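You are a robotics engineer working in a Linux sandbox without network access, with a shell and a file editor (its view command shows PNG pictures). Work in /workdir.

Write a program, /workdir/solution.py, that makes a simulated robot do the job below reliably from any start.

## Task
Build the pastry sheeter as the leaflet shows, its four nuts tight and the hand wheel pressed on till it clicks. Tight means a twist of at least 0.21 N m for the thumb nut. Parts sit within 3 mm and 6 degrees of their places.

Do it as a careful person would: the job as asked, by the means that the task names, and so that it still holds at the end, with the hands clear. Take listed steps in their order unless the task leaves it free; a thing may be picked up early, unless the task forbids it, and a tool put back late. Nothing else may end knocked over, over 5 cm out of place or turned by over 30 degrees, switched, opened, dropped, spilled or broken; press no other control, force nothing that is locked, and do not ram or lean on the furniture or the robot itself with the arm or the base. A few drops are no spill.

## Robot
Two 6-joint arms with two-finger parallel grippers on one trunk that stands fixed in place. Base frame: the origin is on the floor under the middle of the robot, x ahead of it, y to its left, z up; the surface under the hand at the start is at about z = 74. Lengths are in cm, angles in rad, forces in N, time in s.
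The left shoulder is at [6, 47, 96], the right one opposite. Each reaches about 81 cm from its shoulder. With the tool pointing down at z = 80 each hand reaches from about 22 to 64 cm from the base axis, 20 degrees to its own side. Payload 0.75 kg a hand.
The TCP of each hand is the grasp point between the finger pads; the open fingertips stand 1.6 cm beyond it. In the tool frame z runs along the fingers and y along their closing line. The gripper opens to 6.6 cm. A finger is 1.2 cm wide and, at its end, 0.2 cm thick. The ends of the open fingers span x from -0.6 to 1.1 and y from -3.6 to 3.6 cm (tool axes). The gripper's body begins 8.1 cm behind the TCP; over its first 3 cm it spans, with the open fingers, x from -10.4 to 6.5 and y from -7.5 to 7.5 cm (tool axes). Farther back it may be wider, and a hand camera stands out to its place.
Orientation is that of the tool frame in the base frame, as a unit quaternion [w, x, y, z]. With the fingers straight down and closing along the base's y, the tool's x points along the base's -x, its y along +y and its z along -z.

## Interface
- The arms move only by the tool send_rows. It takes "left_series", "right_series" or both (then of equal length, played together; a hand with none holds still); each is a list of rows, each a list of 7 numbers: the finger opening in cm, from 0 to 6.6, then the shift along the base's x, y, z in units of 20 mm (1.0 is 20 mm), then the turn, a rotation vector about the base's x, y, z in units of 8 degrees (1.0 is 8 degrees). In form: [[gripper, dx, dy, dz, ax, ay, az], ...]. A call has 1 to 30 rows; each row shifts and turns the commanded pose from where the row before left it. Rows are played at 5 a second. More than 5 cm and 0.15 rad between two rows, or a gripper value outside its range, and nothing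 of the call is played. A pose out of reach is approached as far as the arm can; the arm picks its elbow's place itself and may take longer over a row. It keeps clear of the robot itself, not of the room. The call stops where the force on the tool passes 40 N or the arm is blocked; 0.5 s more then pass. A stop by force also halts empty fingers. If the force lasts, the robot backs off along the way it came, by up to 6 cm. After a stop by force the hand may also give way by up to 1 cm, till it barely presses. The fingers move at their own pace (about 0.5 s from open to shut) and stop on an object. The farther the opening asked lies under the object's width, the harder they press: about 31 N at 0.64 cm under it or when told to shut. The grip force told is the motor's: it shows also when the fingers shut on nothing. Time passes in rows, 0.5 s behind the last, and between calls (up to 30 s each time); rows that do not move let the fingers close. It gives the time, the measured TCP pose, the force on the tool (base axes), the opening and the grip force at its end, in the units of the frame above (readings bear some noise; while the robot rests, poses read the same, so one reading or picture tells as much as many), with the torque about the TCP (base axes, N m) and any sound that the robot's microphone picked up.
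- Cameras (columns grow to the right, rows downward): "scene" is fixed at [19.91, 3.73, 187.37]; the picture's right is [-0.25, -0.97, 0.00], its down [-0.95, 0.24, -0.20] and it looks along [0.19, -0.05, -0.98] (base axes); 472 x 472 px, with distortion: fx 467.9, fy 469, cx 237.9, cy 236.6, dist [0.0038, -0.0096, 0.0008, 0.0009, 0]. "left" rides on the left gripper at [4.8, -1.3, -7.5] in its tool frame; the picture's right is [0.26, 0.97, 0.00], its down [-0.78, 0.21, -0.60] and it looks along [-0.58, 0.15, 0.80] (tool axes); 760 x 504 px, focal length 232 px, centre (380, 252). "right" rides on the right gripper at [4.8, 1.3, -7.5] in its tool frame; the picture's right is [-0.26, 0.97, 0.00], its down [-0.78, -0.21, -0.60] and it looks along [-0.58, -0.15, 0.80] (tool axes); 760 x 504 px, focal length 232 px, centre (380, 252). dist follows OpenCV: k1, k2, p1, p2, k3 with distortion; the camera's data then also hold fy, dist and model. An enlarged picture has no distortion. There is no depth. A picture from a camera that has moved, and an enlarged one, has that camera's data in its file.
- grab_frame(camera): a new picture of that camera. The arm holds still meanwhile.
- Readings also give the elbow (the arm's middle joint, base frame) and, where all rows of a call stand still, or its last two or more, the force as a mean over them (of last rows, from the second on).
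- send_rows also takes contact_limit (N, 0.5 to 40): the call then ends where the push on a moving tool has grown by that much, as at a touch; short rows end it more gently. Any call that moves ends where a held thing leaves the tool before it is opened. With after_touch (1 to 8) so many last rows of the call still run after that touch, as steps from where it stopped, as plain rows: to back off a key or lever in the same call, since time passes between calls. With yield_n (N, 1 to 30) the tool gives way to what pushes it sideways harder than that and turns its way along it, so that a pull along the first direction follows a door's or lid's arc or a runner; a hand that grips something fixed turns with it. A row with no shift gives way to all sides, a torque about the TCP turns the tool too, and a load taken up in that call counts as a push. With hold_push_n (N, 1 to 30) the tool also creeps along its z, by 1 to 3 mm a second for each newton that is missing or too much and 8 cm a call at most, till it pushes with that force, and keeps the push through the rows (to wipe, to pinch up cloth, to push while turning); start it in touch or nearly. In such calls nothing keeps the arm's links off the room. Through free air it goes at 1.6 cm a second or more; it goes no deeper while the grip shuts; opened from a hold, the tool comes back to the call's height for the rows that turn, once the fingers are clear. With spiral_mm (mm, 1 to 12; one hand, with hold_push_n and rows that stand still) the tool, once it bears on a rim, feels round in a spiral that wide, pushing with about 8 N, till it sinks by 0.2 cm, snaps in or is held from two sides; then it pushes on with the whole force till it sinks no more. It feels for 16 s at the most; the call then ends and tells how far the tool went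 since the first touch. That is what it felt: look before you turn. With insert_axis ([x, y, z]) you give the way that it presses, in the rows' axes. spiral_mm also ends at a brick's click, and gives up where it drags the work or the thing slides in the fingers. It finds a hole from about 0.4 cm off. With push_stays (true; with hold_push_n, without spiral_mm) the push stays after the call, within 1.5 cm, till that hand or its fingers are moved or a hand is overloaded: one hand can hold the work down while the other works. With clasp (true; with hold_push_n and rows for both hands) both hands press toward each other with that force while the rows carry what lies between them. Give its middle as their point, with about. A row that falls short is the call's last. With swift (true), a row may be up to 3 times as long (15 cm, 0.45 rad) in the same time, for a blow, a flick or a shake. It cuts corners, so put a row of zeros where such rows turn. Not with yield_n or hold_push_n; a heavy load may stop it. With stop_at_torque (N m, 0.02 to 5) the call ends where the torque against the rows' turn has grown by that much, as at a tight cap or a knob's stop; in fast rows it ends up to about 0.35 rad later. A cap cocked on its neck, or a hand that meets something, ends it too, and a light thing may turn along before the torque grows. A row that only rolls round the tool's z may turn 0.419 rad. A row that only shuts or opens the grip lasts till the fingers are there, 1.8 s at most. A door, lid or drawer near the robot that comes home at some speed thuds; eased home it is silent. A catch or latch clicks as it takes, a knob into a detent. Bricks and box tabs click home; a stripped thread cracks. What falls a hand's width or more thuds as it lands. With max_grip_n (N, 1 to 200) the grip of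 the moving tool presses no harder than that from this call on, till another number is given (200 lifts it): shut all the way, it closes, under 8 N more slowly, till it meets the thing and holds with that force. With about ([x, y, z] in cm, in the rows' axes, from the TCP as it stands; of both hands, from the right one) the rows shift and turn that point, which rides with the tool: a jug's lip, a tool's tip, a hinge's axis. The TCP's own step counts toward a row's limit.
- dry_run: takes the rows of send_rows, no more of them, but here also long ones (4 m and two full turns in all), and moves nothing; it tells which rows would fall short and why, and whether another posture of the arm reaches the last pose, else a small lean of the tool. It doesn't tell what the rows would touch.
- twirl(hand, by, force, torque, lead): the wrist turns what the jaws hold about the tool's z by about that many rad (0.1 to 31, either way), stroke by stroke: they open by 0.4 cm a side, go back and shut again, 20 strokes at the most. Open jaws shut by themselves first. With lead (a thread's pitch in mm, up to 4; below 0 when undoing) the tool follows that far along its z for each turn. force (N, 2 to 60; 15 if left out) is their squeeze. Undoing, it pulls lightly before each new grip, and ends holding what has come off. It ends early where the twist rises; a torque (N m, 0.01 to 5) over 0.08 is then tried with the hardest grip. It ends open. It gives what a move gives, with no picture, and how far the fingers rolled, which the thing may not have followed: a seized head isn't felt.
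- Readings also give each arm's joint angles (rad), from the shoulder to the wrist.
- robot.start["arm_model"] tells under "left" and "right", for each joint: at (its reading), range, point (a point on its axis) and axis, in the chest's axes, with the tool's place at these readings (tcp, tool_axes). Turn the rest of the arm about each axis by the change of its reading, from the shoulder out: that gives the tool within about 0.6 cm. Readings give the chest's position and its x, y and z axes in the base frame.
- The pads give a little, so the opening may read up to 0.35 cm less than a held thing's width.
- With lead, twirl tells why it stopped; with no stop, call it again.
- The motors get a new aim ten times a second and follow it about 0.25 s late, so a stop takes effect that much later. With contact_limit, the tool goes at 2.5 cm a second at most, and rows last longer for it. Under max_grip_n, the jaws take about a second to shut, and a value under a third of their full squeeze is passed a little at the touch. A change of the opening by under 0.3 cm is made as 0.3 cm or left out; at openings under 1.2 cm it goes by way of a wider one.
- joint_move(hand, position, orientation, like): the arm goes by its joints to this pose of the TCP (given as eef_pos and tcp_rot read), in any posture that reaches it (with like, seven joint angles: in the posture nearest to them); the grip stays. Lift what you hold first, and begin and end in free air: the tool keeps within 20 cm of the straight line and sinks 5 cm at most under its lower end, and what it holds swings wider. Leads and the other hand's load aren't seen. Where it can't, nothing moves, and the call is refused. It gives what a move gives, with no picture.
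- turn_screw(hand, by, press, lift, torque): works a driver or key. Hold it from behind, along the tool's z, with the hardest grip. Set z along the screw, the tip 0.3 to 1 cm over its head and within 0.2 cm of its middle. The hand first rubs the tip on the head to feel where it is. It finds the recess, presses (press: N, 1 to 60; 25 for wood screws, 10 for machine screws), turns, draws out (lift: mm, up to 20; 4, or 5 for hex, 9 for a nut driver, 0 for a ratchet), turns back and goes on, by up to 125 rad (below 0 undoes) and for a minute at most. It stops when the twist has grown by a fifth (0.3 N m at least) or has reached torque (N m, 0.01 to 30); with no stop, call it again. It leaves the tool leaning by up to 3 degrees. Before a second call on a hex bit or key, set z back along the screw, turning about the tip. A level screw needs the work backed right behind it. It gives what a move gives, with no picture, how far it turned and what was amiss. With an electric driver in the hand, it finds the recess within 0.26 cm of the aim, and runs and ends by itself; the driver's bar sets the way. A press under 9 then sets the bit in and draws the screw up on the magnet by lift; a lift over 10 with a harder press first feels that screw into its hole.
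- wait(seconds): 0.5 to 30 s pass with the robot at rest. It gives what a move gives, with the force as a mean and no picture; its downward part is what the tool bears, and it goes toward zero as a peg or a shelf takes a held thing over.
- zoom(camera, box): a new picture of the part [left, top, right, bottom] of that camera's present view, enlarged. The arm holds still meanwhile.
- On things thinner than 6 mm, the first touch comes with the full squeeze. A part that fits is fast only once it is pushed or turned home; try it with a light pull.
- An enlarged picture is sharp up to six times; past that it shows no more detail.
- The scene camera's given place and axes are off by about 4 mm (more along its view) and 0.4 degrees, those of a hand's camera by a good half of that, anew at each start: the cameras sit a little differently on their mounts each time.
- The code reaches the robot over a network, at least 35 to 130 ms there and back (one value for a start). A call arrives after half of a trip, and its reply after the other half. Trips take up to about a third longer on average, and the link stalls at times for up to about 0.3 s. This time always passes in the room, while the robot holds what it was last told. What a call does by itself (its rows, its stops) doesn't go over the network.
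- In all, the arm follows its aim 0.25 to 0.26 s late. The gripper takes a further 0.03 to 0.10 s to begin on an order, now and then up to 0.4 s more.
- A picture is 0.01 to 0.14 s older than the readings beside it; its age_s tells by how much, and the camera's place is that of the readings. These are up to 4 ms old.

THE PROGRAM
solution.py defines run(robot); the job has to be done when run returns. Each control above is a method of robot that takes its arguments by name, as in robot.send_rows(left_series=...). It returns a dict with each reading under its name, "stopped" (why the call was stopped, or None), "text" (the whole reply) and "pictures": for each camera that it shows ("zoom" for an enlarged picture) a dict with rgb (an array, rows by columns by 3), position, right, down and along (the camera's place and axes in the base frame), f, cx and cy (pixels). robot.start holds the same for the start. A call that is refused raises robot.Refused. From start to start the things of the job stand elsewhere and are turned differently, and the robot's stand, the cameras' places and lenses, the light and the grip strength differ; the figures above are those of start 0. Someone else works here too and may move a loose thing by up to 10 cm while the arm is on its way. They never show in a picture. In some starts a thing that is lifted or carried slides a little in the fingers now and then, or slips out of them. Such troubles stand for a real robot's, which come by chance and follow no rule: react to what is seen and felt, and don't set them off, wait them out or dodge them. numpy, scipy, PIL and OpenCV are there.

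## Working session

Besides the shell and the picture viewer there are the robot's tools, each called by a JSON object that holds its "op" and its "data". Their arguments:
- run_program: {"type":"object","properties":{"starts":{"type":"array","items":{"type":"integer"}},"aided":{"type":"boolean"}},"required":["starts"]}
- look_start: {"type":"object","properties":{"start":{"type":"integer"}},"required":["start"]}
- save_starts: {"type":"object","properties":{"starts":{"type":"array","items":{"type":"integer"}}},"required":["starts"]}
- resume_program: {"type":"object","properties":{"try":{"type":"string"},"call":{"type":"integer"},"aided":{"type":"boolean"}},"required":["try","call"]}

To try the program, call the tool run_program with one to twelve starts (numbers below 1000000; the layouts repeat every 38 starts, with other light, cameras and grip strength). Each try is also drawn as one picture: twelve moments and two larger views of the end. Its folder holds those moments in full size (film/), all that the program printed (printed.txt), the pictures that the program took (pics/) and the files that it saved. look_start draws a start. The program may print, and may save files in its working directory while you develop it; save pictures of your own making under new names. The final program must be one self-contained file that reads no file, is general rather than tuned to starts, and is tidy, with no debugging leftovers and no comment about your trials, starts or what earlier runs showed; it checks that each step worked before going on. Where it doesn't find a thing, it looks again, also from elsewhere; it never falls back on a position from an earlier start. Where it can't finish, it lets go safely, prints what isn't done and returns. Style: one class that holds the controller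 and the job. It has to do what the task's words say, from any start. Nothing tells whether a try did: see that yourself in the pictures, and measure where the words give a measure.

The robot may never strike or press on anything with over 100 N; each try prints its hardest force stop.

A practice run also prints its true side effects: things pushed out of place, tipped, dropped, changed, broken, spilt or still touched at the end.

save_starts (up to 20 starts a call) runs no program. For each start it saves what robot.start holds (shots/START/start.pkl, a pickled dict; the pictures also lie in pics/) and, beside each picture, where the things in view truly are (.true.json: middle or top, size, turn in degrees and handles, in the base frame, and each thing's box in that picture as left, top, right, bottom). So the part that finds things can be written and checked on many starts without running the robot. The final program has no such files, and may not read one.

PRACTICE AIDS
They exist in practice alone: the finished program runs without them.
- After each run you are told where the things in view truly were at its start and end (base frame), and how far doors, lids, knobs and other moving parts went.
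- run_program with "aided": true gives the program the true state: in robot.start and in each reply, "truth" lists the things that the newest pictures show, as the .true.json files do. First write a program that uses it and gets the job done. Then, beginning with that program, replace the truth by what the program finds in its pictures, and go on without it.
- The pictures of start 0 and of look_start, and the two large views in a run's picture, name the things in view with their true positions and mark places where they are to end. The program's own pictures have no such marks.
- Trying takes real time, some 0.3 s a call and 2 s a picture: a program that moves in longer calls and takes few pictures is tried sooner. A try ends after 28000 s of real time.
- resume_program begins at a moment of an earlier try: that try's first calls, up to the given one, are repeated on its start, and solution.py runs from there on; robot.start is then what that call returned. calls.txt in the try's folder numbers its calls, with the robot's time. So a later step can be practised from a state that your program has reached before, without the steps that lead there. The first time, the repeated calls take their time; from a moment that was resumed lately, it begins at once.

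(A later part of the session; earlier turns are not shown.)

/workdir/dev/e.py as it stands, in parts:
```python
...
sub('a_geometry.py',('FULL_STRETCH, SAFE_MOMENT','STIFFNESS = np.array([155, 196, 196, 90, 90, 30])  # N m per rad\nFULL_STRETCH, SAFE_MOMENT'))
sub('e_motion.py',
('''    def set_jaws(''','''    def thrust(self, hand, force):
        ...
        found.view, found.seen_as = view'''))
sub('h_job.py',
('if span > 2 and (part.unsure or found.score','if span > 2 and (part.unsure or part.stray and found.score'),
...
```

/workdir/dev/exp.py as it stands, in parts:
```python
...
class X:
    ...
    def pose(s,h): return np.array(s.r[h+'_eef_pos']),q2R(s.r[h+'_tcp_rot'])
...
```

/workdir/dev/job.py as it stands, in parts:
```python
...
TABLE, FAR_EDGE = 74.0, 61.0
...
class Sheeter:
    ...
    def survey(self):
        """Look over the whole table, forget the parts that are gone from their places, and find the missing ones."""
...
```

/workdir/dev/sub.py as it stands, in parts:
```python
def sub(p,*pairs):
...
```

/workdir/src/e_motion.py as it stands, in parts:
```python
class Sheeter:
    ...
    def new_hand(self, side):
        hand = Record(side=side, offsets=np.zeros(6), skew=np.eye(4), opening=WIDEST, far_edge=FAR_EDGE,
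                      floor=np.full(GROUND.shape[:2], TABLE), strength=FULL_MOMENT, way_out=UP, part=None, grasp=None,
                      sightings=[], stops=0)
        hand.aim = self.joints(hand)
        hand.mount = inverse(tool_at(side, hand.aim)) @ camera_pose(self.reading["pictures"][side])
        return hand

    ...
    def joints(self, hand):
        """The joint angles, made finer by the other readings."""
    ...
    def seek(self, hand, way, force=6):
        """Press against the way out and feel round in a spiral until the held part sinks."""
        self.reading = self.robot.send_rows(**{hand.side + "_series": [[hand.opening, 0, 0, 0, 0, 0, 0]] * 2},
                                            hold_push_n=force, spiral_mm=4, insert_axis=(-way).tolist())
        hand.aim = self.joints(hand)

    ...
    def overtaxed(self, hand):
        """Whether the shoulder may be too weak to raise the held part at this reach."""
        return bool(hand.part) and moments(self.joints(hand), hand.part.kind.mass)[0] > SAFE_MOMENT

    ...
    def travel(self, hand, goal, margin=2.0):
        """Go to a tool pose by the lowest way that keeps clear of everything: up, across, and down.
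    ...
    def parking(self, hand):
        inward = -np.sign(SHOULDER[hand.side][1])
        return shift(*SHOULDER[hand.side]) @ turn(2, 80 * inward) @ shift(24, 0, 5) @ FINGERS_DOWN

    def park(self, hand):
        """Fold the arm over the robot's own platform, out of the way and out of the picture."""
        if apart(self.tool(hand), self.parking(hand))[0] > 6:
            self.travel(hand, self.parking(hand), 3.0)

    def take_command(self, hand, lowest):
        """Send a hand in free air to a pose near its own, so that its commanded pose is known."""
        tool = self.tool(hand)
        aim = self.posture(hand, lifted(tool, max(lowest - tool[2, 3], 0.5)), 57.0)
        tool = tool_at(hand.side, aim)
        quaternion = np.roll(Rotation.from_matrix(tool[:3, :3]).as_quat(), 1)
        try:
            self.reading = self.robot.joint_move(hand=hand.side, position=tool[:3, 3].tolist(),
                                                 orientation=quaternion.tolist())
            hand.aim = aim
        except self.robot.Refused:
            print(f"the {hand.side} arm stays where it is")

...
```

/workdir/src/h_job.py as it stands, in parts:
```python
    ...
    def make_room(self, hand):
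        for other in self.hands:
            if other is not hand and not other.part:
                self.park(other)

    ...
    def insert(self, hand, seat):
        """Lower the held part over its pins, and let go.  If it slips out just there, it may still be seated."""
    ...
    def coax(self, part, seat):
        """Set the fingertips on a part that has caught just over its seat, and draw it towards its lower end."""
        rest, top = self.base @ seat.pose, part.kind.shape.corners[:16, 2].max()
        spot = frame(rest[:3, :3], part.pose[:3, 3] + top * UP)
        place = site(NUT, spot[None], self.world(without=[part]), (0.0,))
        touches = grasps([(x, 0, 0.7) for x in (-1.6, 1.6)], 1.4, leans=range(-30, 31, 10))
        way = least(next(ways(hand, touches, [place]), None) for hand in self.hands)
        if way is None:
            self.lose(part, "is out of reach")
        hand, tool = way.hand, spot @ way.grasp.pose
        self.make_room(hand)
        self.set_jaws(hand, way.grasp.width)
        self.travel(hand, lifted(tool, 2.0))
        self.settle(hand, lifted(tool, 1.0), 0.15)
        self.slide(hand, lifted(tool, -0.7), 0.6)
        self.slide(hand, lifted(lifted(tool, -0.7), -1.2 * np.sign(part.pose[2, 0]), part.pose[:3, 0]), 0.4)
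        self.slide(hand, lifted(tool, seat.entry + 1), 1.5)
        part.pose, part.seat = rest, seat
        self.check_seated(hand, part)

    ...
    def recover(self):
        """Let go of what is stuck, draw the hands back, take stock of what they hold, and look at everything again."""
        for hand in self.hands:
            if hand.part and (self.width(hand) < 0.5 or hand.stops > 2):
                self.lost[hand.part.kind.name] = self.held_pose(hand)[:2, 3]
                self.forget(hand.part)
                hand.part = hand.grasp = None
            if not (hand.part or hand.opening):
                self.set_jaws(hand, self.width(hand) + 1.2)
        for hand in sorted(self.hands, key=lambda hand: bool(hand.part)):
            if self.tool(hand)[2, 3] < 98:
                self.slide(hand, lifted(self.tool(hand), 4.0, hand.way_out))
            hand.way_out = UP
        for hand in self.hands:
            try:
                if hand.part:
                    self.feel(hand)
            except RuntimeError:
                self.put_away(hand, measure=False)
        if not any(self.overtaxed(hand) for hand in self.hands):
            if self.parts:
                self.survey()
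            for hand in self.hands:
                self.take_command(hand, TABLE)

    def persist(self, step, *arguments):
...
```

```bash
cd /workdir && cat src/f_looking.py src/g_choosing.py; cat dev/wrap.py; cat dev/ev.sh
```

```text
    # ------------------------------------------------------------ looking

    def zoom(self, camera, centre, half):
        """An enlarged picture round a pixel; half is half its height, and it is kept inside the picture."""
        size = self.lenses[camera].size
        half = size / size[1] * min(half, size[1] / 2)
        centre = np.clip(centre, half, size - half)
        box_corners = np.rint(np.r_[centre - half, centre + half]).astype(int).tolist()
        return self.robot.zoom(camera=camera, box=box_corners)["pictures"]["zoom"]

    def scene_view(self):
        """The work area as one picture, put together from enlarged pieces."""
        whole = self.robot.grab_frame(camera="scene")["pictures"]["scene"]
        lens, pose = self.lenses["scene"], camera_pose(whole)
        grid = np.array(list(product(*(np.linspace(*span, 30) for span in WORK_AREA), (TABLE,))))
        places = pixels(lens, carry(inverse(pose), grid))
        places = places[((places > 0) & (places < lens.size)).all(1)]
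        coarse = cv2.resize(whole["rgb"], None, fx=3, fy=3).astype(np.float32)
        canvas = coarse.copy()
        third = lens.size[1] / 3
        for cell in np.unique(places // third, axis=0):
            piece = self.zoom("scene", (cell + 0.5) * third, third / 2 + 4)
            scale = 3 * lens.focal / piece["f"]
            offset = 3 * lens.centre - 0.5 - scale * (np.array([piece["cx"], piece["cy"]]) - 0.5)
            warp = np.c_[scale * np.eye(2), offset], canvas.shape[1::-1]
            fine = cv2.warpAffine(piece["rgb"].astype(np.float32), *warp)
            covered = cv2.warpAffine(np.ones(piece["rgb"].shape[:2], np.float32), *warp) > 0.999
            canvas[covered] = fine[covered] * np.median((coarse[covered] + 1) / (fine[covered] + 1), 0)
        view = make_view(canvas, 3 * lens.focal, 3 * lens.centre, self.scene_error @ pose)
        view.hand = None
        return view

    def hand_view(self, hand, points=None, margin=1.5):
        """A picture from a hand's camera, enlarged to the points if any are given."""
        lens = self.lenses[hand.side]
        centre, half = lens.centre, lens.size[1]
        if points is not None:
            local = carry(inverse(self.tool(hand) @ hand.mount @ hand.skew), points)
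            pad = margin * lens.focal / np.maximum(local[:, 2:], 3)
            low, high = (np.clip(pixels(lens, local) + sign * pad, 0, lens.size) for sign in (-1, 1))
            centre = (low.min(0) + high.max(0)) / 2
            half = max(90, *((high.max(0) - low.min(0)) / 2 * lens.size[1] / lens.size))
        picture = self.zoom(hand.side, centre, half)
        joints = joints_for(hand.side, camera_pose(picture) @ inverse(hand.mount), 60.5)[0]
        tool = tool_at(hand.side, joints + hand.offsets)
        view = make_view(picture["rgb"], picture["f"], (picture["cx"], picture["cy"]),
                         tool @ hand.mount @ hand.skew)
        view.hand, view.joints, view.tool = hand, joints, tool
        return view

    def aimed_at(self, view, part=None):
        """The view with everything but the given part, or the base, standing in the way."""
        things = [(other.kind.shape, other.pose) for other in self.parts if other is not part and not self.holder(other)]
        if part is not None and self.base is not None:
            things.append((BASE.shape, self.base))
        for hand in self.hands:
            fingers = gripper(round(self.width(hand), 1))
            if hand is view.hand:
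                fingers = sketch(planes=fingers.planes[-4:] - (0, 0, 0, 0.15), bounds=fingers.bounds[-4:])
            things.append((fingers, self.tool(hand)))
            if hand.part and hand.part is not part:
                things.append((hand.part.kind.shape, self.held_pose(hand)))
        view.blockers = join(*(moved(shape, inverse(view.pose) @ pose) for shape, pose in things))
        return view

    def close_view(self, hand, part, margin=1.5):
        return self.aimed_at(self.hand_view(hand, carry(part.pose, part.kind.shape.corners), margin), part)

    def spot(self, view):
        """Add the parts that the view shows and that are not known yet."""
        table, _ = counter_top(view)
        for sought in KINDS[1:]:
            alike = (LONG_ROLLER, SHORT_ROLLER) if sought is SHORT_ROLLER else (sought,)
            wanted = [k for k in alike for _ in range(k.count - sum(part.kind is k for part in self.parts))]
            if not wanted or sought is LONG_ROLLER:
                continue
            free = ~np.any([self.scenery] + [footprint(*thing) for thing in self.standing(stands=False)], 0)
            self.aimed_at(view, sought)
            stray, places = any(k.name in self.lost for k in wanted), []
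            fits = [(upright(found.pose @ inverse(stance), TABLE) @ stance,
                     found.score - sum(self.distrust(k, found.pose) for k in alike))
                    for stance in sought.stances[:None if stray else 1]
                    for found in find(view, sought, shift(0, 0, TABLE) @ stance, len(wanted) + 2, table, free)]
            for pose, score in sorted(fits, key=lambda both: -both[1]):
                if len(places) < len(wanted) and all(length(pose[:2, 3] - other[:2, 3]) > 2 for other, _ in places):
                    places.append((pose, score))
            if wanted[0] is LONG_ROLLER:
                places = [(max(pose @ turn(2, [0, 180]), key=lambda end: stub_evidence(view, end)), score)
                          for pose, score in places]
                places.sort(key=lambda place: -stub_evidence(view, place[0]))
            for k, (pose, score) in zip(wanted, places):
                self.note(k, pose, score, stray)

    def distrust(self, part, pose):
        """What a match loses for lying in the scenery, or where the part was sought in vain."""
        misses = sum(name == part.name and length(pose[:2, 3] - place) < 2 for name, place in self.misses)
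        return 0.1 * misses + 0.17 * self.scenery[cell_of(pose[:3, 3])]

    def open_seats(self, part):
        return [seat for seat in SEATS if seat.kind is part and part is not WHEEL and not self.part_on(seat)]

    def fit_on(self, view, seat):
        """Fit a part where it belongs; being there counts in its favour."""
        found = fit(view, seat.kind.shape, self.base @ seat.pose, doubt(0.7, 0.07), (7, 4, 3))
        found.score += 0.08 * self.is_on(seat, found.pose) * (found.score > seat.kind.sure)
        return found

    def is_on(self, seat, pose, play=0.3, height=0.25):
        """Whether a part in a pose lies on its seat: both its ends within the play, and level."""
        local, reach = inverse(self.base @ seat.pose) @ pose, seat.kind.shape.corners[:16, 0].max()
        aside = length(local[:2, 3]) + reach * abs(local[1, 0]) * (seat.kind is not NUT) / 2
        rolls = seat.kind is LONG_ROLLER or seat.kind is SHORT_ROLLER
        level = abs(local[2, 0]) < 0.04 if rolls else local[2, 2] > np.cos(np.radians(5))
        return aside < play and -0.3 < local[2, 3] < height and level and (seat.kind is not LONG_ROLLER or local[0, 0] > 0)

    def make_out(self, view, part, centre, radius, without=(), rivals=()):
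        """Fit a part that has come to rest near a point, in any stance and on anything; rivals are fits to beat."""
        world = self.world(without=without)
        heights, image = height_map(world), from_above(view, TABLE)
        bare = image[image.any(-1) & (heights == TABLE) & ~self.scenery]
        poses = resting_poses(part, centre, radius, heights)
        poses += [pose for _, pose in self.stands if on_stand(part, pose) and length(pose[:3, 3] - centre) < radius + 4
                  and all(apart(pose, other.pose)[0] > 3 for other in self.parts)]
        fits = fits_near(unexplained(view, world), part.shape, poses, 0.85, ANYHOW, tries=24, pitch=0.4)
        for found in fits:
            shown = in_sight(view, carry(inverse(view.pose) @ found.pose, filled(part.shape)))
            found.score *= np.interp(shown.mean(), (0.3, 0.7), (0.5, 1))
        fits += [*rivals, *(self.fit_on(view, seat) for seat in self.open_seats(part))]
        for found in fits:
            found.score *= credit(part.shape, found.seen)
            if len(bare):
                tone = np.percentile(bare, 70, 0) * (1.3 if part.colour == "black" else 1)
                found.score *= np.sqrt(colour_match(view, part, found.pose, tone, ["steel", "wood", "green"]))
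            found.score -= self.distrust(part, found.pose)
        return max(fits, key=lambda found: found.score)

    def note(self, part, pose, score, stray):
        """Add a part to the known ones.  A stray one may lie in any way, and is to be looked at closely."""
        self.parts.append(Record(kind=part, pose=pose, seat=None, fast=False, relays=0, stray=stray, unsure=stray,
                                 doubt=20 * max(0.0, (0.6 if stray else 0.5) - score)))

    def overview(self):
        for hand in self.hands:
            self.park(hand)
        return self.scene_view()

    def find_base(self):
        view = self.overview()
        table, bare = counter_top(view)
        bases = find(view, BASE, shift(0, 0, TABLE), 1, table, np.ones(bare.shape, bool))
        if not bases:
            raise RuntimeError("the base is not to be seen")
        self.base = upright(bases[0].pose, TABLE)

    def find_machine(self):
        """Look whether a knock has shifted the machine, first from afar and then from close by."""
        shape = join(BASE.shape, *(moved(part.kind.shape, part.seat.pose) for part in self.parts if part.seat))
        self.shift_machine(locate(self.overview(), shape, poses_round(self.base, range(-20, 21, 4)), 5.0, LEVEL), 0.8)
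        hand = self.hands_near(self.base[:3, 3])[0]
        self.look_from_above(hand, self.base[:3, 3] + 4 * UP)
        self.shift_machine(self.sight_base(hand, 1.5, LEVEL), 0.2)
        self.knocked = False

    def shift_machine(self, found, least_shift):
        pose = upright(found.pose, TABLE)
        if found.score > 0.35 and np.dot(apart(pose, self.base), (1, 0.15)) > least_shift:
            for part in self.parts:
                part.pose = pose @ inverse(self.base) @ part.pose if part.seat else part.pose
            self.base = pose

    def survey(self):
        """Look over the whole table, forget the parts that are gone from their places, and find the missing ones."""
        if self.knocked:
            self.find_machine()
        view = self.overview()
        table, _ = counter_top(view)
        for part in [part for part in self.loose() if part.unsure or not part.stray]:
            found = recognise(self.aimed_at(view, part), part.kind, part.pose, table)
            view.blockers = sketch()
            if found.score < 0.25 and found.seen > 0.6 * len(visible_edges(view, part.kind.shape, part.pose).points):
                self.forget(part)
        self.spot(view)
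        self.map_table(view)

    def search(self, sought):
        """If a part of a kind is missing or doubtful, look for it with the hands' cameras, from where it was lost."""
        doubtful = [part for part in self.loose() if part.kind is sought and part.doubt > 2][:1]
        for part in doubtful:
            self.forget(part)
        if sum(part.kind is sought for part in self.parts) == sought.count:
            return
        origin, best, enough = self.lost.get(sought.name, self.base[:2, 3]), Record(score=0.0), sought.sure + 0.15
        grid = sorted(product((26, 41, 56), range(-54, 52, 15)), key=lambda place: length(place - origin))
        for rank, place in product((0, 1), [part.pose[:2, 3] for part in doubtful] + [origin] + grid):
            target, half = np.r_[place, TABLE + 2], 10 + sought.shape.bounds[0, 3]
            hand = self.hands_near(target)[rank]
            if self.look_from_above(hand, target, 3 * sought.shape.bounds[0, 3]):
                view = self.aimed_at(self.hand_view(hand, target + rectangle((-half, half), (-half, half), 0)), sought)
                rivals = [locate(view, sought.shape, part.pose[None], 2.0, ANYHOW) for part in doubtful]
                for part, found in zip(doubtful, rivals):
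                    found.score += 0.12 * (found.score > sought.sure and apart(part.pose, found.pose)[0] < 1.5)
                best = max(best, self.make_out(view, sought, target, 9.0, (), rivals), key=lambda found: found.score)
                if best.score > enough:
                    self.note(sought, best.pose, 1.0, True)
                    return self.claim_seat(self.parts[-1])
                enough = max(enough - 0.03, sought.sure + 0.07)
        raise LookupError(f"a {sought.name} is nowhere to be seen")

    def hands_near(self, point):
        return sorted(self.hands, key=lambda hand: length(point - SHOULDER[hand.side]))

    def look_from_above(self, hand, target, distance=0.0):
        """Bring a hand's camera over a point, at about a distance; False if the arm cannot."""
        tools, distances = vantages(hand, target)
        if len(tools):
            self.make_room(hand)
            self.travel(hand, tools[np.argmin(np.abs(distances - distance) + strain(hand, tools))], 4.0)
        return len(tools) > 0

    def loose(self):
        return [part for part in self.parts if not (part.seat or self.holder(part))]

    def forget(self, part):
        self.parts = [other for other in self.parts if other is not part]

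    def map_table(self, view):
        """Note the stands, and where the table is bare or only hidden by a known part."""
        known = [pose[:2, 3] for _, pose in self.stands]
        self.stands += [(part.kind.stand, part.pose) for part in self.parts if on_stand(part.kind, part.pose)
                        and all(length(part.pose[:2, 3] - place) > 3 for place in known)]
        covered = np.any([footprint(*thing, view.pose[:3, 3]) for thing in self.standing()], 0)
        bare = counter_top(view)[1] | cv2.dilate(covered.astype(np.uint8), np.ones((13, 13)))
        self.bare = cv2.morphologyEx(bare, cv2.MORPH_CLOSE, np.ones((7, 7))) > 0
        behind = np.abs(GROUND[0, :, 1] - self.base[1, 3]) < 25
        for hand in self.hands:
            hand.far_edge = max(FAR_EDGE, np.percentile((GROUND[..., 0] * self.bare).max(0)[behind], 10) - 2)

    def map_scenery(self):
        """Note the wide stretches that show neither the table nor the job's things; the hands keep above them."""
        other = cv2.morphologyEx(np.uint8(~self.bare), cv2.MORPH_CLOSE, np.ones((25, 25)))
        self.scenery = cv2.morphologyEx(np.pad(other, 60, "edge"), cv2.MORPH_OPEN, np.ones((61, 61)))[60:-60, 60:-60] > 0
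        for hand in self.hands:
            hand.floor = TABLE + 2.5 * self.scenery
        for part in self.parts:
            part.doubt += 20 * self.distrust(part.kind, part.pose)

    # ------------------------------------------------------------ calibrating

    def lookouts(self, hand, target):
        """The vantages of a point from which a hand learns the most about its arm."""
< truncated lines 252-309 >
...shift(*(self.base - first_guess)[:3, 3]) @ self.scene_error
        self.base = max(self.base @ turn(2, [0, 180]), key=self.base_evidence)
        for hand in self.hands:
            hand.sightings = []

    def base_evidence(self, base):
        fits = (fit(found.view, BASE.shape, found.pose @ inverse(self.base) @ base, doubt(0.3, 0.1), (3,))
                for hand in self.hands for found in hand.sightings)
        return sum(found.score for found in fits)

    # ------------------------------------------------------------ choosing

    def free_spots(self, part, stance):
        """Poses in which a kind of part would have room on the bare table."""
        free = self.bare.copy()
        for shape, pose in self.standing():
            free[footprint(shape, pose)] = False
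        room = CELL * cv2.distanceTransform(np.pad(free, 1).astype(np.uint8), cv2.DIST_L2, 5)[1:-1, 1:-1]
        spots = np.array([shift(x, y, TABLE) for x, y in GROUND[::8, ::8][room[::8, ::8] > 1.5]]).reshape(-1, 4, 4)
        stances = stance @ part.alike[::len(part.alike) // 4 or 1] if abs(stance[2, 2]) < 0.5 else [stance]
        groups = (spots @ turn(2, heading) @ rest for rest, heading in product(stances, range(0, 360, 30)))
        return np.concatenate([poses[room[cell_of(carry(poses, filled(part.shape)))].min(1) > 0.7] for poses in groups])

    def resting_site(self, part):
        """Some free places on the table for a part; the more central and the nearer to upright, the better."""
        hand, poses, costs = self.holder(part), [], []
        for stance in part.kind.stances[bool(part.kind.stand):]:
            spots, same = self.free_spots(part.kind, stance), stance @ part.kind.alike
            awkward = np.maximum(24 - length(spots[:, :2, 3] - self.base[:2, 3], axis=1), 0)
            awkward += strain(hand, spots @ hand.grasp.pose) if hand else 0
            for y in (-28, 0, 28):
                near = spots[np.argsort(length(spots[:, :2, 3] - (35, y), axis=1) + 2 * awkward)[:40]]
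                poses += list(near)
                costs += list(np.abs(near[:, 1, 3]) / 10 + 15 * (1 - stance[2, 2]) - 10 * np.abs(same[:, 2, 0]).max())
        if not poses:
            raise RuntimeError(f"there is no room for the {part.kind.name}")
        return site(part.kind, np.array(poses), self.world(), LEAVING, fall=1.5, costs=np.array(costs))

    def picks(self, part, world, count, goal=None):
        """For each hand, the best few ways to take a part, or to go on holding it; with a goal, to leave it there."""
        holder = self.holder(part)
        holds = [holder.grasp] if holder else part.kind.grasps + (part.kind.rescues if part.stray else [])
        places = [] if holder else [site(part.kind, part.pose @ part.kind.alike, world, TAKING)]
        on_pins = not holder and any(self.is_on(seat, part.pose, 0.8, seat.entry) for seat in self.open_seats(part.kind))
        if on_pins or goal and goal.final:
            holds = [grasp for grasp in holds if grasp.final]
        places += [goal] if goal else []
        return [way for hand in ([holder] if holder else self.hands)
                for way in islice(ways(hand, holds, places, part), count)]

    def plan(self, parts, seat, ahead=False):
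        """The best way to bring one of the parts to its seat: a pick, and a meeting if one grasp will not do.

        With ahead, the seat's turn has not come, and the part is only to be laid ready for it.
        """
        goal = seat_site(seat, self.base, machine_before(seat, self.base) if ahead else self.world(without=parts))
        world = self.world()
        later = join(world, goal.world) if ahead else world
        best = least(way for part in parts * (not ahead) for way in self.picks(part, world, 1, goal))
        limit = best.cost - 1 - 2 * RELAY * best.part.relays if best else HOPELESS
        if limit < RELAY:
            return best

        def relayed(pick, take):
            both = seat.kind, pick.hand, pick.grasp, take.hand, take.grasp, later
            meeting = meeting_on_table(*both, spots) if take.grasp.sink or not seat.kind.stand else None
            if not (meeting or ahead or take.grasp.sink or take.hand is pick.hand):
                meeting = meeting_in_air(*both)
            cost = pick.cost + RELAY + take.cost + (meeting.cost / 2 if meeting else HOPELESS)
            return Record(**{**vars(pick), "meeting": meeting, "cost": cost})

        holds = [grasp for grasp in seat.kind.grasps if grasp.final]
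        count = None if seat.kind.stand else 40 if parts[0].stray else 20
        takes = [take for hand in self.hands for take in islice(ways(hand, holds, [goal]), count)]
        if not (takes or best or ahead):
            raise RuntimeError(f"no arm reaches the place of the {seat.kind.name}")
        stances = seat.kind.stances[bool(seat.kind.stand):][:None if parts[0].stray and seat.kind is not WHEEL else 1]
        spots = np.concatenate([self.free_spots(seat.kind, stance) for stance in stances])
        pairs = [(pick, take) for part in parts for pick in self.picks(part, world, count)
                 for take in takes if pick.cost + RELAY + take.cost < limit]
        other = cheapest(pairs, [pick.cost + RELAY + take.cost for pick, take in pairs], relayed, 6)
        return other if other and other.cost < limit + 1 else best

    def pick_cost(self, part, world):
        return min((way.cost for way in self.picks(part, world, 1)), default=HOPELESS)

    def plan_nudge(self, part):
        """The best push that takes a part to a place where it can be gripped."""
        world, body = self.world(without=[part]), moved(part.kind.shape, part.pose)

        def pushes(way, distance):
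            path = lifted(part.pose, np.arange(1, distance + 0.5), way)
            if (clearance(part.kind.shape, lifted(path, 0.4), world).min() > 0.1
                    and not self.scenery[cell_of(carry(path[-1], part.kind.shape.dots))].any()):
                push = least(best_push(hand, body, way, distance, world) for hand in self.hands)
                if push:
                    push.cost += self.pick_cost(Record(**{**vars(part), "pose": path[-1]}), world)
                    return push if push.cost < HOPELESS else None

        options = (least(pushes(way, distance) for way in turn(2, np.arange(0, 360, 30))[:, :3, 0])
                   for distance in (4, 8, 12))
        return next(filter(None, options), None)
import sys,pickle,time,os,json,traceback,functools; sys.path.insert(0,'/workdir/dev')
import job
from job import *
np.set_printoptions(precision=2,suppress=True,linewidth=220)
CAP=[130]
class Proxy:
    def __init__(s,r,n=0): s.r=r; s.n=n; s.start=r.start; s.Refused=r.Refused; s.fmax=0
    def __getattr__(s,k):
        f=getattr(s.r,k)
        def g(**a):
            if time.time()-T0>60*CAP[0]: print('FAILED time cap'); raise KeyError('cap')
            s.n+=1; o=f(**a)
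            if o.get('stopped'): print('   STOP',s.n,k,o['stopped'][:100])
            t=o.get('text','')
            if 'short by' in t and k!='dry_run': print('   SHORT',s.n,t[t.find('(row'):t.find('(row')+90].split('\n')[0])
            for l in t.splitlines():
                if any(w in l.lower() for w in ('sound','heard','click','thud','crack')): print('   HEARD',s.n,l[:150])
            return o
        return g
OBJ=list(KINDS)+list(SEATS)
class P(pickle.Pickler):
    def persistent_id(s,o):
        if isinstance(o,Record):
            for i,x in enumerate(OBJ):
                if x is o: return i
class U(pickle.Unpickler):
    def persistent_load(s,i): return OBJ[i]
def save(S,tag):
    d={k:v for k,v in vars(S).items() if k!='robot'}; d['n']=S.robot.n
    P(open(f'state_{S.robot.n:04d}_{tag}.pkl','wb')).dump(d)
def restore(robot,f):
    d=U(open(f,'rb')).load(); S=Dev.__new__(Dev); S.robot=Proxy(robot,d.pop('n')); vars(S).update(d); return S
def desc(g):
    z=g.pose[:3,2]; return '%+.1f/%+.0f%s'%(carry(g.pose,PAD[None])[0,0],np.degrees(np.arcsin(np.clip(z[0] if abs(z[1])<.05 else np.hypot(*z[:2]),-1,1))),('*' if g.width==5.4 else '')+('' if g.final else '~'))
def vec(a,b):
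    v=to_vector(inverse(a)@b); return 'mm%s deg%s'%((v[3:]*10).round(1),np.degrees(v[:3]).round(1))
def overlay(view,shape,pose,name):
    im=np.ascontiguousarray(view.rgb[:,:,::-1].clip(0,255).astype(np.uint8))
    for p in visible_edges(view,shape,pose).places: cv2.circle(im,(int(round(p[0]*8)),int(round(p[1]*8))),7,(255,0,255),-1,cv2.LINE_AA,3)
    os.makedirs('ov',exist_ok=True); cv2.imwrite(f'ov/{name}.jpg',im)
CUR=[None]; T0=time.time()
_locate=job.locate
def locate_(view,shape,poses,*a,**k):
    f=_locate(view,shape,poses,*a,**k); S=CUR[0]; who=sys._getframe(1).f_code.co_name
    if getattr(view,'hand',None) and who not in('recognise','thread_left'):
        name=next((k.name for k in KINDS if k.shape is shape),'?')
        print('    %d %s %s sc %.2f n %d %s'%(S.robot.n,who,name[:9],f.score,f.seen,vec(poses[0],f.pose)))
        overlay(view,shape,f.pose,'%04d_%s'%(S.robot.n,who))
        if os.path.exists('/workdir/dev/keepviews'):
            pickle.dump((view.rgb,view.focal,view.centre+.5,view.pose,view.blockers,name,poses,a,k,f.pose),open('ov/%04d.pkl'%S.robot.n,'wb'))
    return f
job.locate=locate_
_tell=job.tell_apart
def tell_(view,part,found):
    p=_tell(view,part,found)
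    if apart(p,found.pose)[1]>90: print('    FLIPPED',part.name)
    return p
job.tell_apart=tell_
class Dev(Sheeter):
    def log(s,*a): print('%d m%.0f'%(s.robot.n,(time.time()-T0)/60),*a,flush=True)
    def send(s,hand,aims,**k):
        a0,q0=hand.aim.copy(),s.joints(hand)
        try: super().send(hand,aims,**k)
        finally:
            with open('moves.pkl','ab') as f: pickle.dump(dict(n=s.robot.n,side=hand.side,a0=a0,q0=q0,aims=np.array(aims),q=s.joints(hand),F=s.reading[hand.side+'_wrist_force'],T=s.reading[hand.side+'_wrist_torque'],held=hand.part and hand.part.kind.name,who=[sys._getframe(i).f_code.co_name for i in (1,2,3,4)],t=s.reading['clock']),f)
    def make_out(s,view,part,centre,radius,without=(),rivals=()):
        t=time.process_time(); raw=[(r.pose,r.score) for r in rivals]; f=super().make_out(view,part,centre,radius,without,rivals)
        print('    %d MAKE_OUT %s r%.0f sc %.2f%s n %d at %s up %.0f/%.0f %.0fs'%(s.robot.n,part.name[:9],radius,f.score,'=' if any(f is r for r in rivals) else '',f.seen,f.pose[:3,3].round(1),*np.degrees(np.arccos(f.pose[2,[2,0]].clip(-1,1))),time.process_time()-t))
        overlay(view,part.shape,f.pose,'%04d_make_out'%s.robot.n)
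        pickle.dump((view.rgb,view.focal,view.centre+.5,view.pose,view.blockers,part.name,centre,radius,s.world(without=without)),open('ov/%04d_mo.pkl'%s.robot.n,'wb'))
        return f
    def nudge(s,part):
        a=part.pose[:2,3]; super().nudge(part); s.log('NUDGE',part.kind.name,a,part.pose[:2,3]-a)
    def coax(s,part,seat):
        s.log('NUDGE coax',part.kind.name); super().coax(part,seat)
    def shift_machine(s,f,l):
        s.log('MACHINE sc %.2f'%f.score,vec(s.base,f.pose)); super().shift_machine(f,l)
    def get_ready(s):
        super().get_ready(); save(s,'surveyed')
    def scene_view(s):
        v=super().scene_view(); pickle.dump((v.rgb.clip(0,255).astype(np.uint8),v.focal,v.centre+.5,v.pose),open('scene_%04d.pkl'%s.robot.n,'wb')); return v
    def survey(s):
        before=list(s.parts); super().survey(); s.log('survey',' '.join('%s(%.0f,%.0f)%s'%(p.kind.name[:2]+p.kind.name.split()[-1][:2],*p.pose[:2,3],('?%.0f'%p.doubt if p.doubt else '')+('r%.0f'%np.degrees(np.arccos(min(1,p.pose[2,2]))) if p.stray else '')) for p in s.parts if not p.seat and not any(p is q for q in before)))
    def adjust(s):
        m=super().adjust(); s._m=m; return m
    def calibrate(s):
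        try: super().calibrate()
        finally:
            s.log('calib base',s.base[:2,3],'yaw %.1f'%np.degrees(np.arctan2(*s.base[1::-1,0])),'misfit',getattr(s,'_m',np.zeros(0)).round(1),'scene',s.scene_error[:2,3])
            for h in s.hands: print('   ',h.side,np.degrees(h.offsets),vec(np.eye(4),h.skew))
    def plan(s,parts,seat,**k):
        t=time.process_time(); p=super().plan(parts,seat,**k)
        s.log('plan',seat.kind.name,'%.0fs'%(time.process_time()-t),p and 'cost %.1f %s %s %s'%(p.cost,p.hand.side,desc(p.grasp),'' if not p.meeting else 'via %s %s'%(p.meeting.pose[:3,3].round(),desc(p.meeting.take) if p.meeting.taker else 'table')))
        return p
    def settle(s,hand,goal,*a,**k):
        n=s.robot.n; super().settle(hand,goal,*a,**k); print('    %d settle %d %s'%(s.robot.n,s.robot.n-n,vec(goal,s.tool(hand))))
    def slide(s,hand,goal,*a,**k):
        super().slide(hand,goal,*a,**k)
        if sys._getframe(1).f_code.co_name not in('settle','let_go'): print('    %d slide %s F%s d%.1f'%(s.robot.n,(step_between(goal,s.tool(hand))[3:]*10).round(1),np.round(s.reading[hand.side+'_wrist_force']),joints_for(hand.side,goal)[1]))
    def set_jaws(s,hand,o,*a):
        super().set_jaws(hand,o,*a)
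        if o==0: print('    %d shut %.2f'%(s.robot.n,s.width(hand)))
    def mount(s,seat):
        save(s,'s%d'%[x is seat for x in SEATS].index(True)); return super().mount(seat)
    def seek(s,hand,way,*a):
        t=s.tool(hand); super().seek(hand,way,*a); print('    %d SEEK %s %s'%(s.robot.n,(step_between(t,s.tool(hand))[3:]*10).round(1),np.degrees(step_between(t,s.tool(hand))[:3]).round(1)))
    def thrust(s,hand,f):
        t=s.tool(hand); super().thrust(hand,f); print('    %d SEEK thrust %.0f %s %s'%(s.robot.n,length(f),(step_between(t,s.tool(hand))[3:]*10).round(1),np.degrees(step_between(t,s.tool(hand))[:3]).round(1)))
    def screw(s,stroke,nut,twists,step):
        n=len(twists); r=super().screw(stroke,nut,twists,step)
        print('    %d SCREW %s lean %.0f arc %.1f left %.1f -> %.1f peak %.2f w%.2f |'%(s.robot.n,stroke.hand.side[0],np.degrees(np.arcsin(np.hypot(*stroke.grasp[:2,2]))),stroke.arc,10*(nut.pose[2,3]-86.9),*r,s.width(stroke.hand)),' '.join('%.0f'%(100*t) for t in twists[n:])); return r
    def tighten(s,nut):
        save(s,'tighten'); super().tighten(nut)
    def recover(s):
        s.log('RECOVER',[s.width(h) for h in s.hands]); super().recover(); save(s,'rec')
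def begin(robot):
    sys.stdout=open("log.txt","w",buffering=1)
    f='/workdir/dev/resume.txt'; path=open(f).read().strip() if os.path.exists(f) else ''
    S=restore(robot,path) if path else Dev(Proxy(robot)); CUR[0]=S; return S,bool(path)
def moves(f):
    o=[]
    with open(f,'rb') as h:
        while True:
            try: o.append(pickle.load(h))
            except EOFError: return o
#!/bin/sh
for d in /workdir/runs/$1*; do echo "== $(basename $d)"; grep 'rouble\|NUDGE\|PUSH\|MACHINE\|Giving\|FLIPPED\|HEARD\|STOP\|SHORT\|SEEK\|DONE\|FAILED\|Error\|INJECT\|MAKE_OUT\|survey.*r[0-9]' $d/log.txt | grep -v 'sank and bears\|raise \|injected\|thud\|rouble: stopped' | sed 's/send_rows stopped in//; s/  */ /g; s/; the commanded.*//' | cut -c1-${2:-110} | uniq -c | sed 's/^ *1 *//' | head -${3:-30}; done
```

```bash
cd /workdir && cp -r src dev/src_ctx10 && cat dev/sub.py && cat > /tmp/p.py <<'EOF'
import sys; sys.path.insert(0,'/workdir/dev')
from sub import sub
sub('e_motion.py',
("sightings=[], stops=0)","sightings=[], stops=0, adrift=False)"),
("""insert_axis=(-way).tolist())
        hand.aim = self.joints(hand)""","""insert_axis=(-way).tolist())
        hand.aim, hand.adrift = self.joints(hand), True"""),
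("""            self.travel(hand, self.parking(hand), 3.0)
""","""            self.travel(hand, self.parking(hand), 3.0)
            self.take_command(hand, TABLE)
"""),
("""            hand.aim = aim
        except""","""            hand.aim, hand.adrift = aim, False
        except"""))
sub('h_job.py',
("""        for other in self.hands:
            if other is not hand and not other.part:
""",'''        """Park the other hand, and this one too if its commanded pose is no longer known."""
        for other in self.hands:
            if (other is not hand or hand.adrift) and not other.part:
'''),
("-1.2 * np.sign(part.pose[2, 0])","-1.8 * np.sign(part.pose[2, 0])"),
("""        if not any(self.overtaxed(hand) for hand in self.hands):
            if self.parts:
                self.survey()
            for hand in self.hands:
                self.take_command(hand, TABLE)
""","""        if self.parts and not any(self.overtaxed(hand) for hand in self.hands):
            self.survey()
"""))
EOF
python3 /tmp/p.py && ./mk.sh && cat src/d_planning.py | sed -n 1,250p
```

```text
def sub(p,*pairs):
    p='/workdir/src/'+p if '/' not in p else p
    s=open(p).read()
    for a,b in pairs:
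        if isinstance(a,tuple):
            i=s.index(a[0]); j=s.index(a[1],i) if a[1] else len(s); s=s[:i]+b+s[j:]
        else:
            assert a in s,(p,a); s=s.replace(a,b)
    open(p,'w').write(s)


# ---------------------------------------------------------------- choosing grasps

HOPELESS, RELAY = 65.0, 5.0
TAKING, LEAVING, NUT_OPENING = (1.2,), (0.0, 0.6), 4.2
TIGHT, LEAST_TIGHT = 0.30, 0.23  # N m over the twist that the wrist shows when a nut runs free
BULK = np.array([(x, side * y, z) for side in (1, -1) for x, y, z in (
    (-2.8, 7.6, -7.4), (2.5, 7.6, -7.4), (6.4, 2.4, -6.9), (-10.5, 2.3, -9.4), (-11.4, 2.3, -12.3), (0, 3.5, -23.0))])


def strain(hand, tools, load=0.0, lifts=True):
    """What it costs an arm to hold its tool at the poses: stretch, load, joint limits, lean, and what is round it."""
    if tools.size > 200_000 and len(tools) > 1:
        return np.concatenate([strain(hand, half, load, lifts) for half in np.array_split(tools, 2)])
    joints, stretch = joints_for(hand.side, tools)
    joints = joints - hand.offsets
    room = np.minimum(joints - JOINT_LIMITS[0], JOINT_LIMITS[1] - joints).min(-1)
    bulk = carry(tools, BULK)
    x, _, z = np.moveaxis(bulk, -1, 0)
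    beyond = (x - 0.25 * (z - TABLE)).max(-1) - np.maximum(hand.far_edge, tools[..., 0, 3] + 3)
    lean, moment = np.degrees(np.arccos(np.clip(-tools[..., 2, 2], -1, 1))), moments(joints, load)[0]
    return (np.interp(stretch, (52, 56, 58.3, FULL_STRETCH, 59.4), (0, 0.5, 3, 10, 100))
            + np.interp(room, (-0.02, 0, 0.2), (100, 3, 0)) + np.interp(beyond, (0, 3, 5), (0, 10, 100))
            + np.interp(moment - SAFE_MOMENT, (-1, 5), (0, 6)) + lifts * np.interp(moment - hand.strength, (-1, 0), (0, 40))
            + np.interp((z - hand.floor[cell_of(bulk)]).min(-1), (0.5, 1, 2.5, 6), (100, 8, 2, 0)) + (lean / 35) ** 2
            + np.interp(off_the_robot(bulk).min(-1), (-0.1, 0, 1.5), (100, 2, 0)))


def vantages(hand, target):
    """Tool poses above everything from which a hand's camera sees a point, and the camera's distances from it."""
    towards = np.degrees(np.arctan2(*(target - SHOULDER[hand.side])[1::-1]))
    spots = np.array([shift(*target[:2], z) @ turn(2, towards + side) @ shift(-back, 0, 0) @ turn(2, -side)
                      for z, side, back in product((94, 99), (-50, 0, 50), (0, 7, 14, 21))])
    leans = turn(0, [-25, 0, 25])[:, None, None] @ turn(1, [0, -15, -30])[:, None] @ turn(2, np.arange(0, 360, 30))
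    tools = (spots[:, None] @ leans.reshape(-1, 4, 4) @ FINGERS_DOWN).reshape(-1, 4, 4)
    ray = carry(inverse(tools @ hand.mount), target[None])[:, 0]
    good = ((strain(hand, tools) < 3) & (joints_for(hand.side, tools)[1] < 57) & (np.abs(ray[:, 0]) < 0.6 * ray[:, 2])
            & (np.abs(ray[:, 1] + 0.2 * ray[:, 2]) < 0.3 * ray[:, 2]) & (carry(tools, BULK)[..., 2].min(1) > 94))
    return tools[good], length(ray[good], axis=1)


def crowding(gaps):
    return np.interp(gaps, (0.03, 0.15, 0.5, 1.0), (100, 3, 0.5, 0))


def spread_for(grasp, slack):
    return round(min(grasp.width + slack, WIDEST), 1)


def site(part, poses, world, slacks, entry=3.0, fall=0.0, way=UP, tilts=0.0, costs=0.0, final=False):
    """Where a part is taken or left: its poses there, their tilts and costs, and the fingers' slacks."""
    return Record(poses=poses, world=world, slacks=slacks, entry=entry, fall=fall, way=way, known={}, final=final,
                  tilts=tilts + np.zeros(len(poses)), costs=costs + tilts / 2, load=part.mass)


def seat_site(seat, base, world):
    return site(seat.kind, base @ seat.poses, world, LEAVING, seat.entry, seat.fall, base[:3, :3] @ seat.way,
                seat.tilts, final=True)


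def machine_before(seat, base):
    """The machine as it will stand when a seat is to be filled."""
    earlier = SEATS[:[other is seat for other in SEATS].index(True)]
    return join(moved(BASE.shape, base), *(moved(other.kind.shape, base @ other.pose) for other in earlier))


def site_strain(hand, grasp_poses, place):
    tools = place.poses @ grasp_poses[..., None, :, :]
    there, before = (strain(hand, lifted(tools, height, place.way), place.load, place.slacks is TAKING)
                     for height in (0, place.entry + 1))
    return np.maximum(there, before) + place.costs


def approach(hand, grasp, place):
    """The best way for a hand with a grasp to work at a site.

    It gives the part's pose, how early to let go, and how far aside the hand keeps until it is nearly there.
    """
    key = hand.side, grasp.pose.tobytes()

    def room(tools):
        return np.min([clearance(gripper(spread_for(grasp, slack)), tools, place.world, 1.3)
                       for slack in place.slacks], 0)

    if key not in place.known:
        best, costs = Record(cost=HOPELESS, pose=None, fall=0.0), site_strain(hand, grasp.pose, place)
        for k in np.argsort(costs)[:8 + len(costs) // 12]:
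            if costs[k] >= best.cost:
                break
            low, high = np.maximum((0, place.fall), 0.045 * place.tilts[k])
            tool, falls = place.poses[k] @ grasp.pose, np.linspace(low, high, int((high - low) / 0.3) + 1)[::-1]
            gaps = np.minimum.accumulate(room(lifted(tool, falls, place.way)))
            for aside in (0.0, 0.5, -0.5)[:3 if place.final else 1]:
                if costs[k] + crowding(gaps[0]) + 4 * abs(aside) < best.cost:
                    above = room(lifted(tool @ shift(0, aside, 0), [high + 1.5, high + 3.5], place.way)) - (0.15, 0.3)
                    totals = costs[k] + crowding(np.minimum(gaps, above.min())) + 1.5 * falls + 4 * abs(aside)
                    way = Record(cost=totals.min(), pose=place.poses[k], fall=falls[totals.argmin()], aside=aside)
                    best = least([best, way])
        place.known[key] = best
    return place.known[key]


def least(outcomes):
    return min(filter(None, outcomes), key=lambda outcome: outcome.cost, default=None)


def ranked(options, rough, exact):
    """The outcomes of the options from the cheapest up.  An exact cost is never under the rough one."""
    waiting = []
    for k in [*np.argsort(rough)[:np.sum(np.less(rough, HOPELESS))], None]:
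        while waiting and waiting[0][0] < (HOPELESS if k is None else rough[k]):
            yield heapq.heappop(waiting)[2]
        if k is not None:
            outcome = exact(*options[k])
            heapq.heappush(waiting, (outcome.cost, k, outcome))


def cheapest(options, rough, exact, patience=np.inf):
    """The best outcome that turns up before so many workable options have been tried; None if all are hopeless."""
    best, lowest = None, HOPELESS
    for k in np.argsort(rough):
        if rough[k] >= lowest or patience <= 0:
            break
        outcome = exact(*options[k])
        if outcome.cost < lowest:
            best, lowest = outcome, outcome.cost
        patience -= outcome.cost < HOPELESS
    return best


def ways(hand, holds, places, part=None):
    """The ways in which a hand can work at all the sites with one grasp, from the best on."""
    extra = np.array([grasp.cost for grasp in holds]) + (part.doubt if part else 0.0)
    poses = np.reshape([grasp.pose for grasp in holds], (-1, 4, 4))

    def exact(grasp, cost):
        for place in places:
            cost += approach(hand, grasp, place).cost if cost < HOPELESS else 0
        return Record(cost=cost, part=part, hand=hand, grasp=grasp, meeting=None,
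                      pose=approach(hand, grasp, places[0]).pose if places else None)

    rough = extra.copy()
    for place in places:
        hopeful = np.flatnonzero(rough < HOPELESS)
        for some in np.array_split(hopeful, 1 + len(hopeful) * len(place.poses) // 50_000):
            rough[some] += site_strain(hand, poses[some], place).min(1)
    return ranked(list(zip(holds, extra)), rough, exact)


def meeting_in_air(part, giver, give, taker, take, world):
    """A pose in which one hand can hold a part out for the other."""
    aloft = shift(0, 0, 200)
    holding = moved(gripper(spread_for(give, 1.2)), aloft @ give.pose)
    turns, gaps = part.alike, np.inf
    for coming, going in ((0, 0), (2.5, 0), (5, 0), (0, 2.5), (0, 5)):
        tools = lifted(aloft @ turns @ take.pose @ shift(0, 0, -coming), going, give.pose[:3, 2])
        gaps = np.minimum(gaps, clearance(gripper(spread_for(take, 1.2)), tools, holding, 2.0))
        turns, gaps = turns[gaps >= 1.0], gaps[gaps >= 1.0]
        if not len(turns):
            return None
    takes = turns @ take.pose
    tilts = np.array([pointing_down(give.pose[:3, 2] + tool[:3, 2]) for tool in takes])
    spots = np.array([shift(x, y, z) @ turn(2, yaw) for x, y, z, yaw in
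                      product((30, 38), (-10, 0, 10), (86, 96), range(0, 360, 20))])
    poses = spots[:, None] @ tilts
    costs = (strain(giver, poses @ give.pose, part.mass) + strain(taker, poses @ takes, part.mass) + 3 * (2.0 - gaps)
             + (poses[..., 2, 3] - 86) / 10)

    def exact(k, j):
        gap = min(clearance(shape, np.array([poses[k, j] @ local]), world)[0] for shape, local in (
            (part.shape, np.eye(4)), (gripper(WIDEST), give.pose), (gripper(WIDEST), takes[j])))
        return Record(cost=costs[k, j] + np.interp(gap, (1, 3), (100, 0)), pose=poses[k, j], taker=taker, take=take,
                      turn=turns[j])

    return cheapest(list(enumerate(costs.argmin(1))), costs.min(1), exact)


def meeting_on_table(part, giver, give, taker, take, world, poses):
    """A free spot at which one hand can set a part down for the other, or for itself."""
    alike = part.alike[part.alike[:, 2, 2] > 0.99][::2 if len(part.alike) > 4 else 1]
    for tools in (give.pose[None], alike @ take.pose):
        slopes = poses[:, 2] @ tools
        poses = poses[((np.abs(slopes[..., 1]) < 0.5) & (slopes[..., 2] < -0.45)).any(0)]
    poses = poses[(strain(giver, poses @ give.pose) < 12) & (length(poses[:, :3, 3] - SHOULDER[taker.side], axis=1) < 72)]
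    risks = 6 * (poses[:, 2, 2] < 0.5) + np.maximum(poses[:, 0, 3] - 54, 0) / 2
    costs = risks + strain(giver, poses @ give.pose) + strain(taker, poses[:, None] @ alike @ take.pose).min(1)

    def exact(k):
        way = approach(giver, give, site(part, poses[k, None], world, LEAVING, fall=0.9 * (part is BED)))
        onward = approach(taker, take, site(part, poses[k] @ alike, world, TAKING)).cost if way.pose is not None else 0
        return Record(cost=risks[k] + way.cost + onward, pose=poses[k], fall=way.fall, taker=None)

    some = np.argsort(costs)[:150]
    return cheapest(some[:, None], costs[some], exact, 6)


def best_push(hand, body, way, distance, world):
    """The best pose from which a hand's shut fingertips can push a body along the table."""
    middle, (bottom, top) = body.bounds[0, :3], np.percentile(body.dots[:, 2], (0, 100))
    level = max(bottom - 0.2, TABLE + min(0.4, (top - TABLE) / 4))
    backs = np.arange(0, 12, 0.2)
    edge = backs[depth_outside(middle - np.outer(backs, way), body.planes) < 0.1].max()
    headings = turn(2, np.arange(0, 360, 30))
    leans = headings[:, None, None] @ turn(1, [10, 20, 30, 38, 46])[:, None] @ headings @ FINGERS_DOWN
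    tools = shift(*middle[:2], 0) @ leans.reshape(-1, 4, 4) @ shift(-0.25, 0, -1.6)
    tools[:, 2, 3] += [level - fingertip_level(tool, 0.0) for tool in tools]
    leads = np.repeat([1.2, 2.2, 3.4], len(tools))
    tools = np.concatenate([lifted(tools, -edge - lead, way) for lead in np.unique(leads)])
    costs = np.maximum(strain(hand, lifted(tools, 3.0)), strain(hand, lifted(tools, distance + 1, way)))
    costs += strain(hand, tools) / 2 + leads + 40 * (hand.floor[cell_of(carry(tools, PAD[None])[:, 0])] - TABLE)
    costs += (top - bottom) * np.maximum(0.6 - tools[:, :3, 2] @ way, 0)

    def exact(tool, lead, cost):
        gaps = clearance(gripper(0.0), lifted(tool, np.arange(0, lead + 0.5, 0.25), way), body, 1.0, floor=0)
        touch = 0.25 * np.argmax(gaps < 0.1)
        path = np.r_[lifted(tool, [1.5, 3.0]), lifted(tool, np.linspace(0, touch + distance, 6), way)]
        gap = min(gaps[0], clearance(gripper(0.0), path, world, 1.0, floor=0).min()) if gaps[0] > 0.2 else 0
        cost += 2 * crowding(gap) + (top - bottom) * max(lead - touch - 0.8, 0)
        return Record(cost=cost, hand=hand, tool=tool, way=way, touch=touch, distance=distance)

    some = np.argsort(costs)[:400]
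    return cheapest(list(zip(tools[some], leads[some], costs[some])), costs[some], exact, 5)


def best_stroke(hand, nut, world):
    """The arc over which a hand can best turn a nut clockwise, leaning towards its shoulder if it has to.

    The more it leans, the more samples of the twist it takes to tell when the nut is tight.
    """
    best, angles = Record(worth=0.0), np.arange(0, -4 * np.pi, -0.1)
    for lean in (0, -10, 10, -20, 20, -30, 30):
        grasp = turn(1, lean) @ FINGERS_DOWN @ shift(0, 0, -1.1)
        grasp = lifted(grasp, 0.35 - fingertip_level(grasp, 2.7))
        tools = nut @ spin(2, angles) @ grasp
        costs = strain(hand, tools)
        good = (costs < 3.5) & (clearance(gripper(NUT_OPENING), tools, world, 1.0) > 0.15)
        for run in np.split(np.arange(len(angles)), np.flatnonzero(~good)):
            run = run[good[run]]
            worth = len(run) / (3 + costs[run].mean() + abs(lean) / 8) if len(run) > 4 else 0.0
            if worth > best.worth:
                best = Record(worth=worth, hand=hand, grasp=spin(2, angles[run[0]]) @ grasp, arc=0.1 * (len(run) - 1),
                              samples=1 + abs(lean) // 6)
    return best
```

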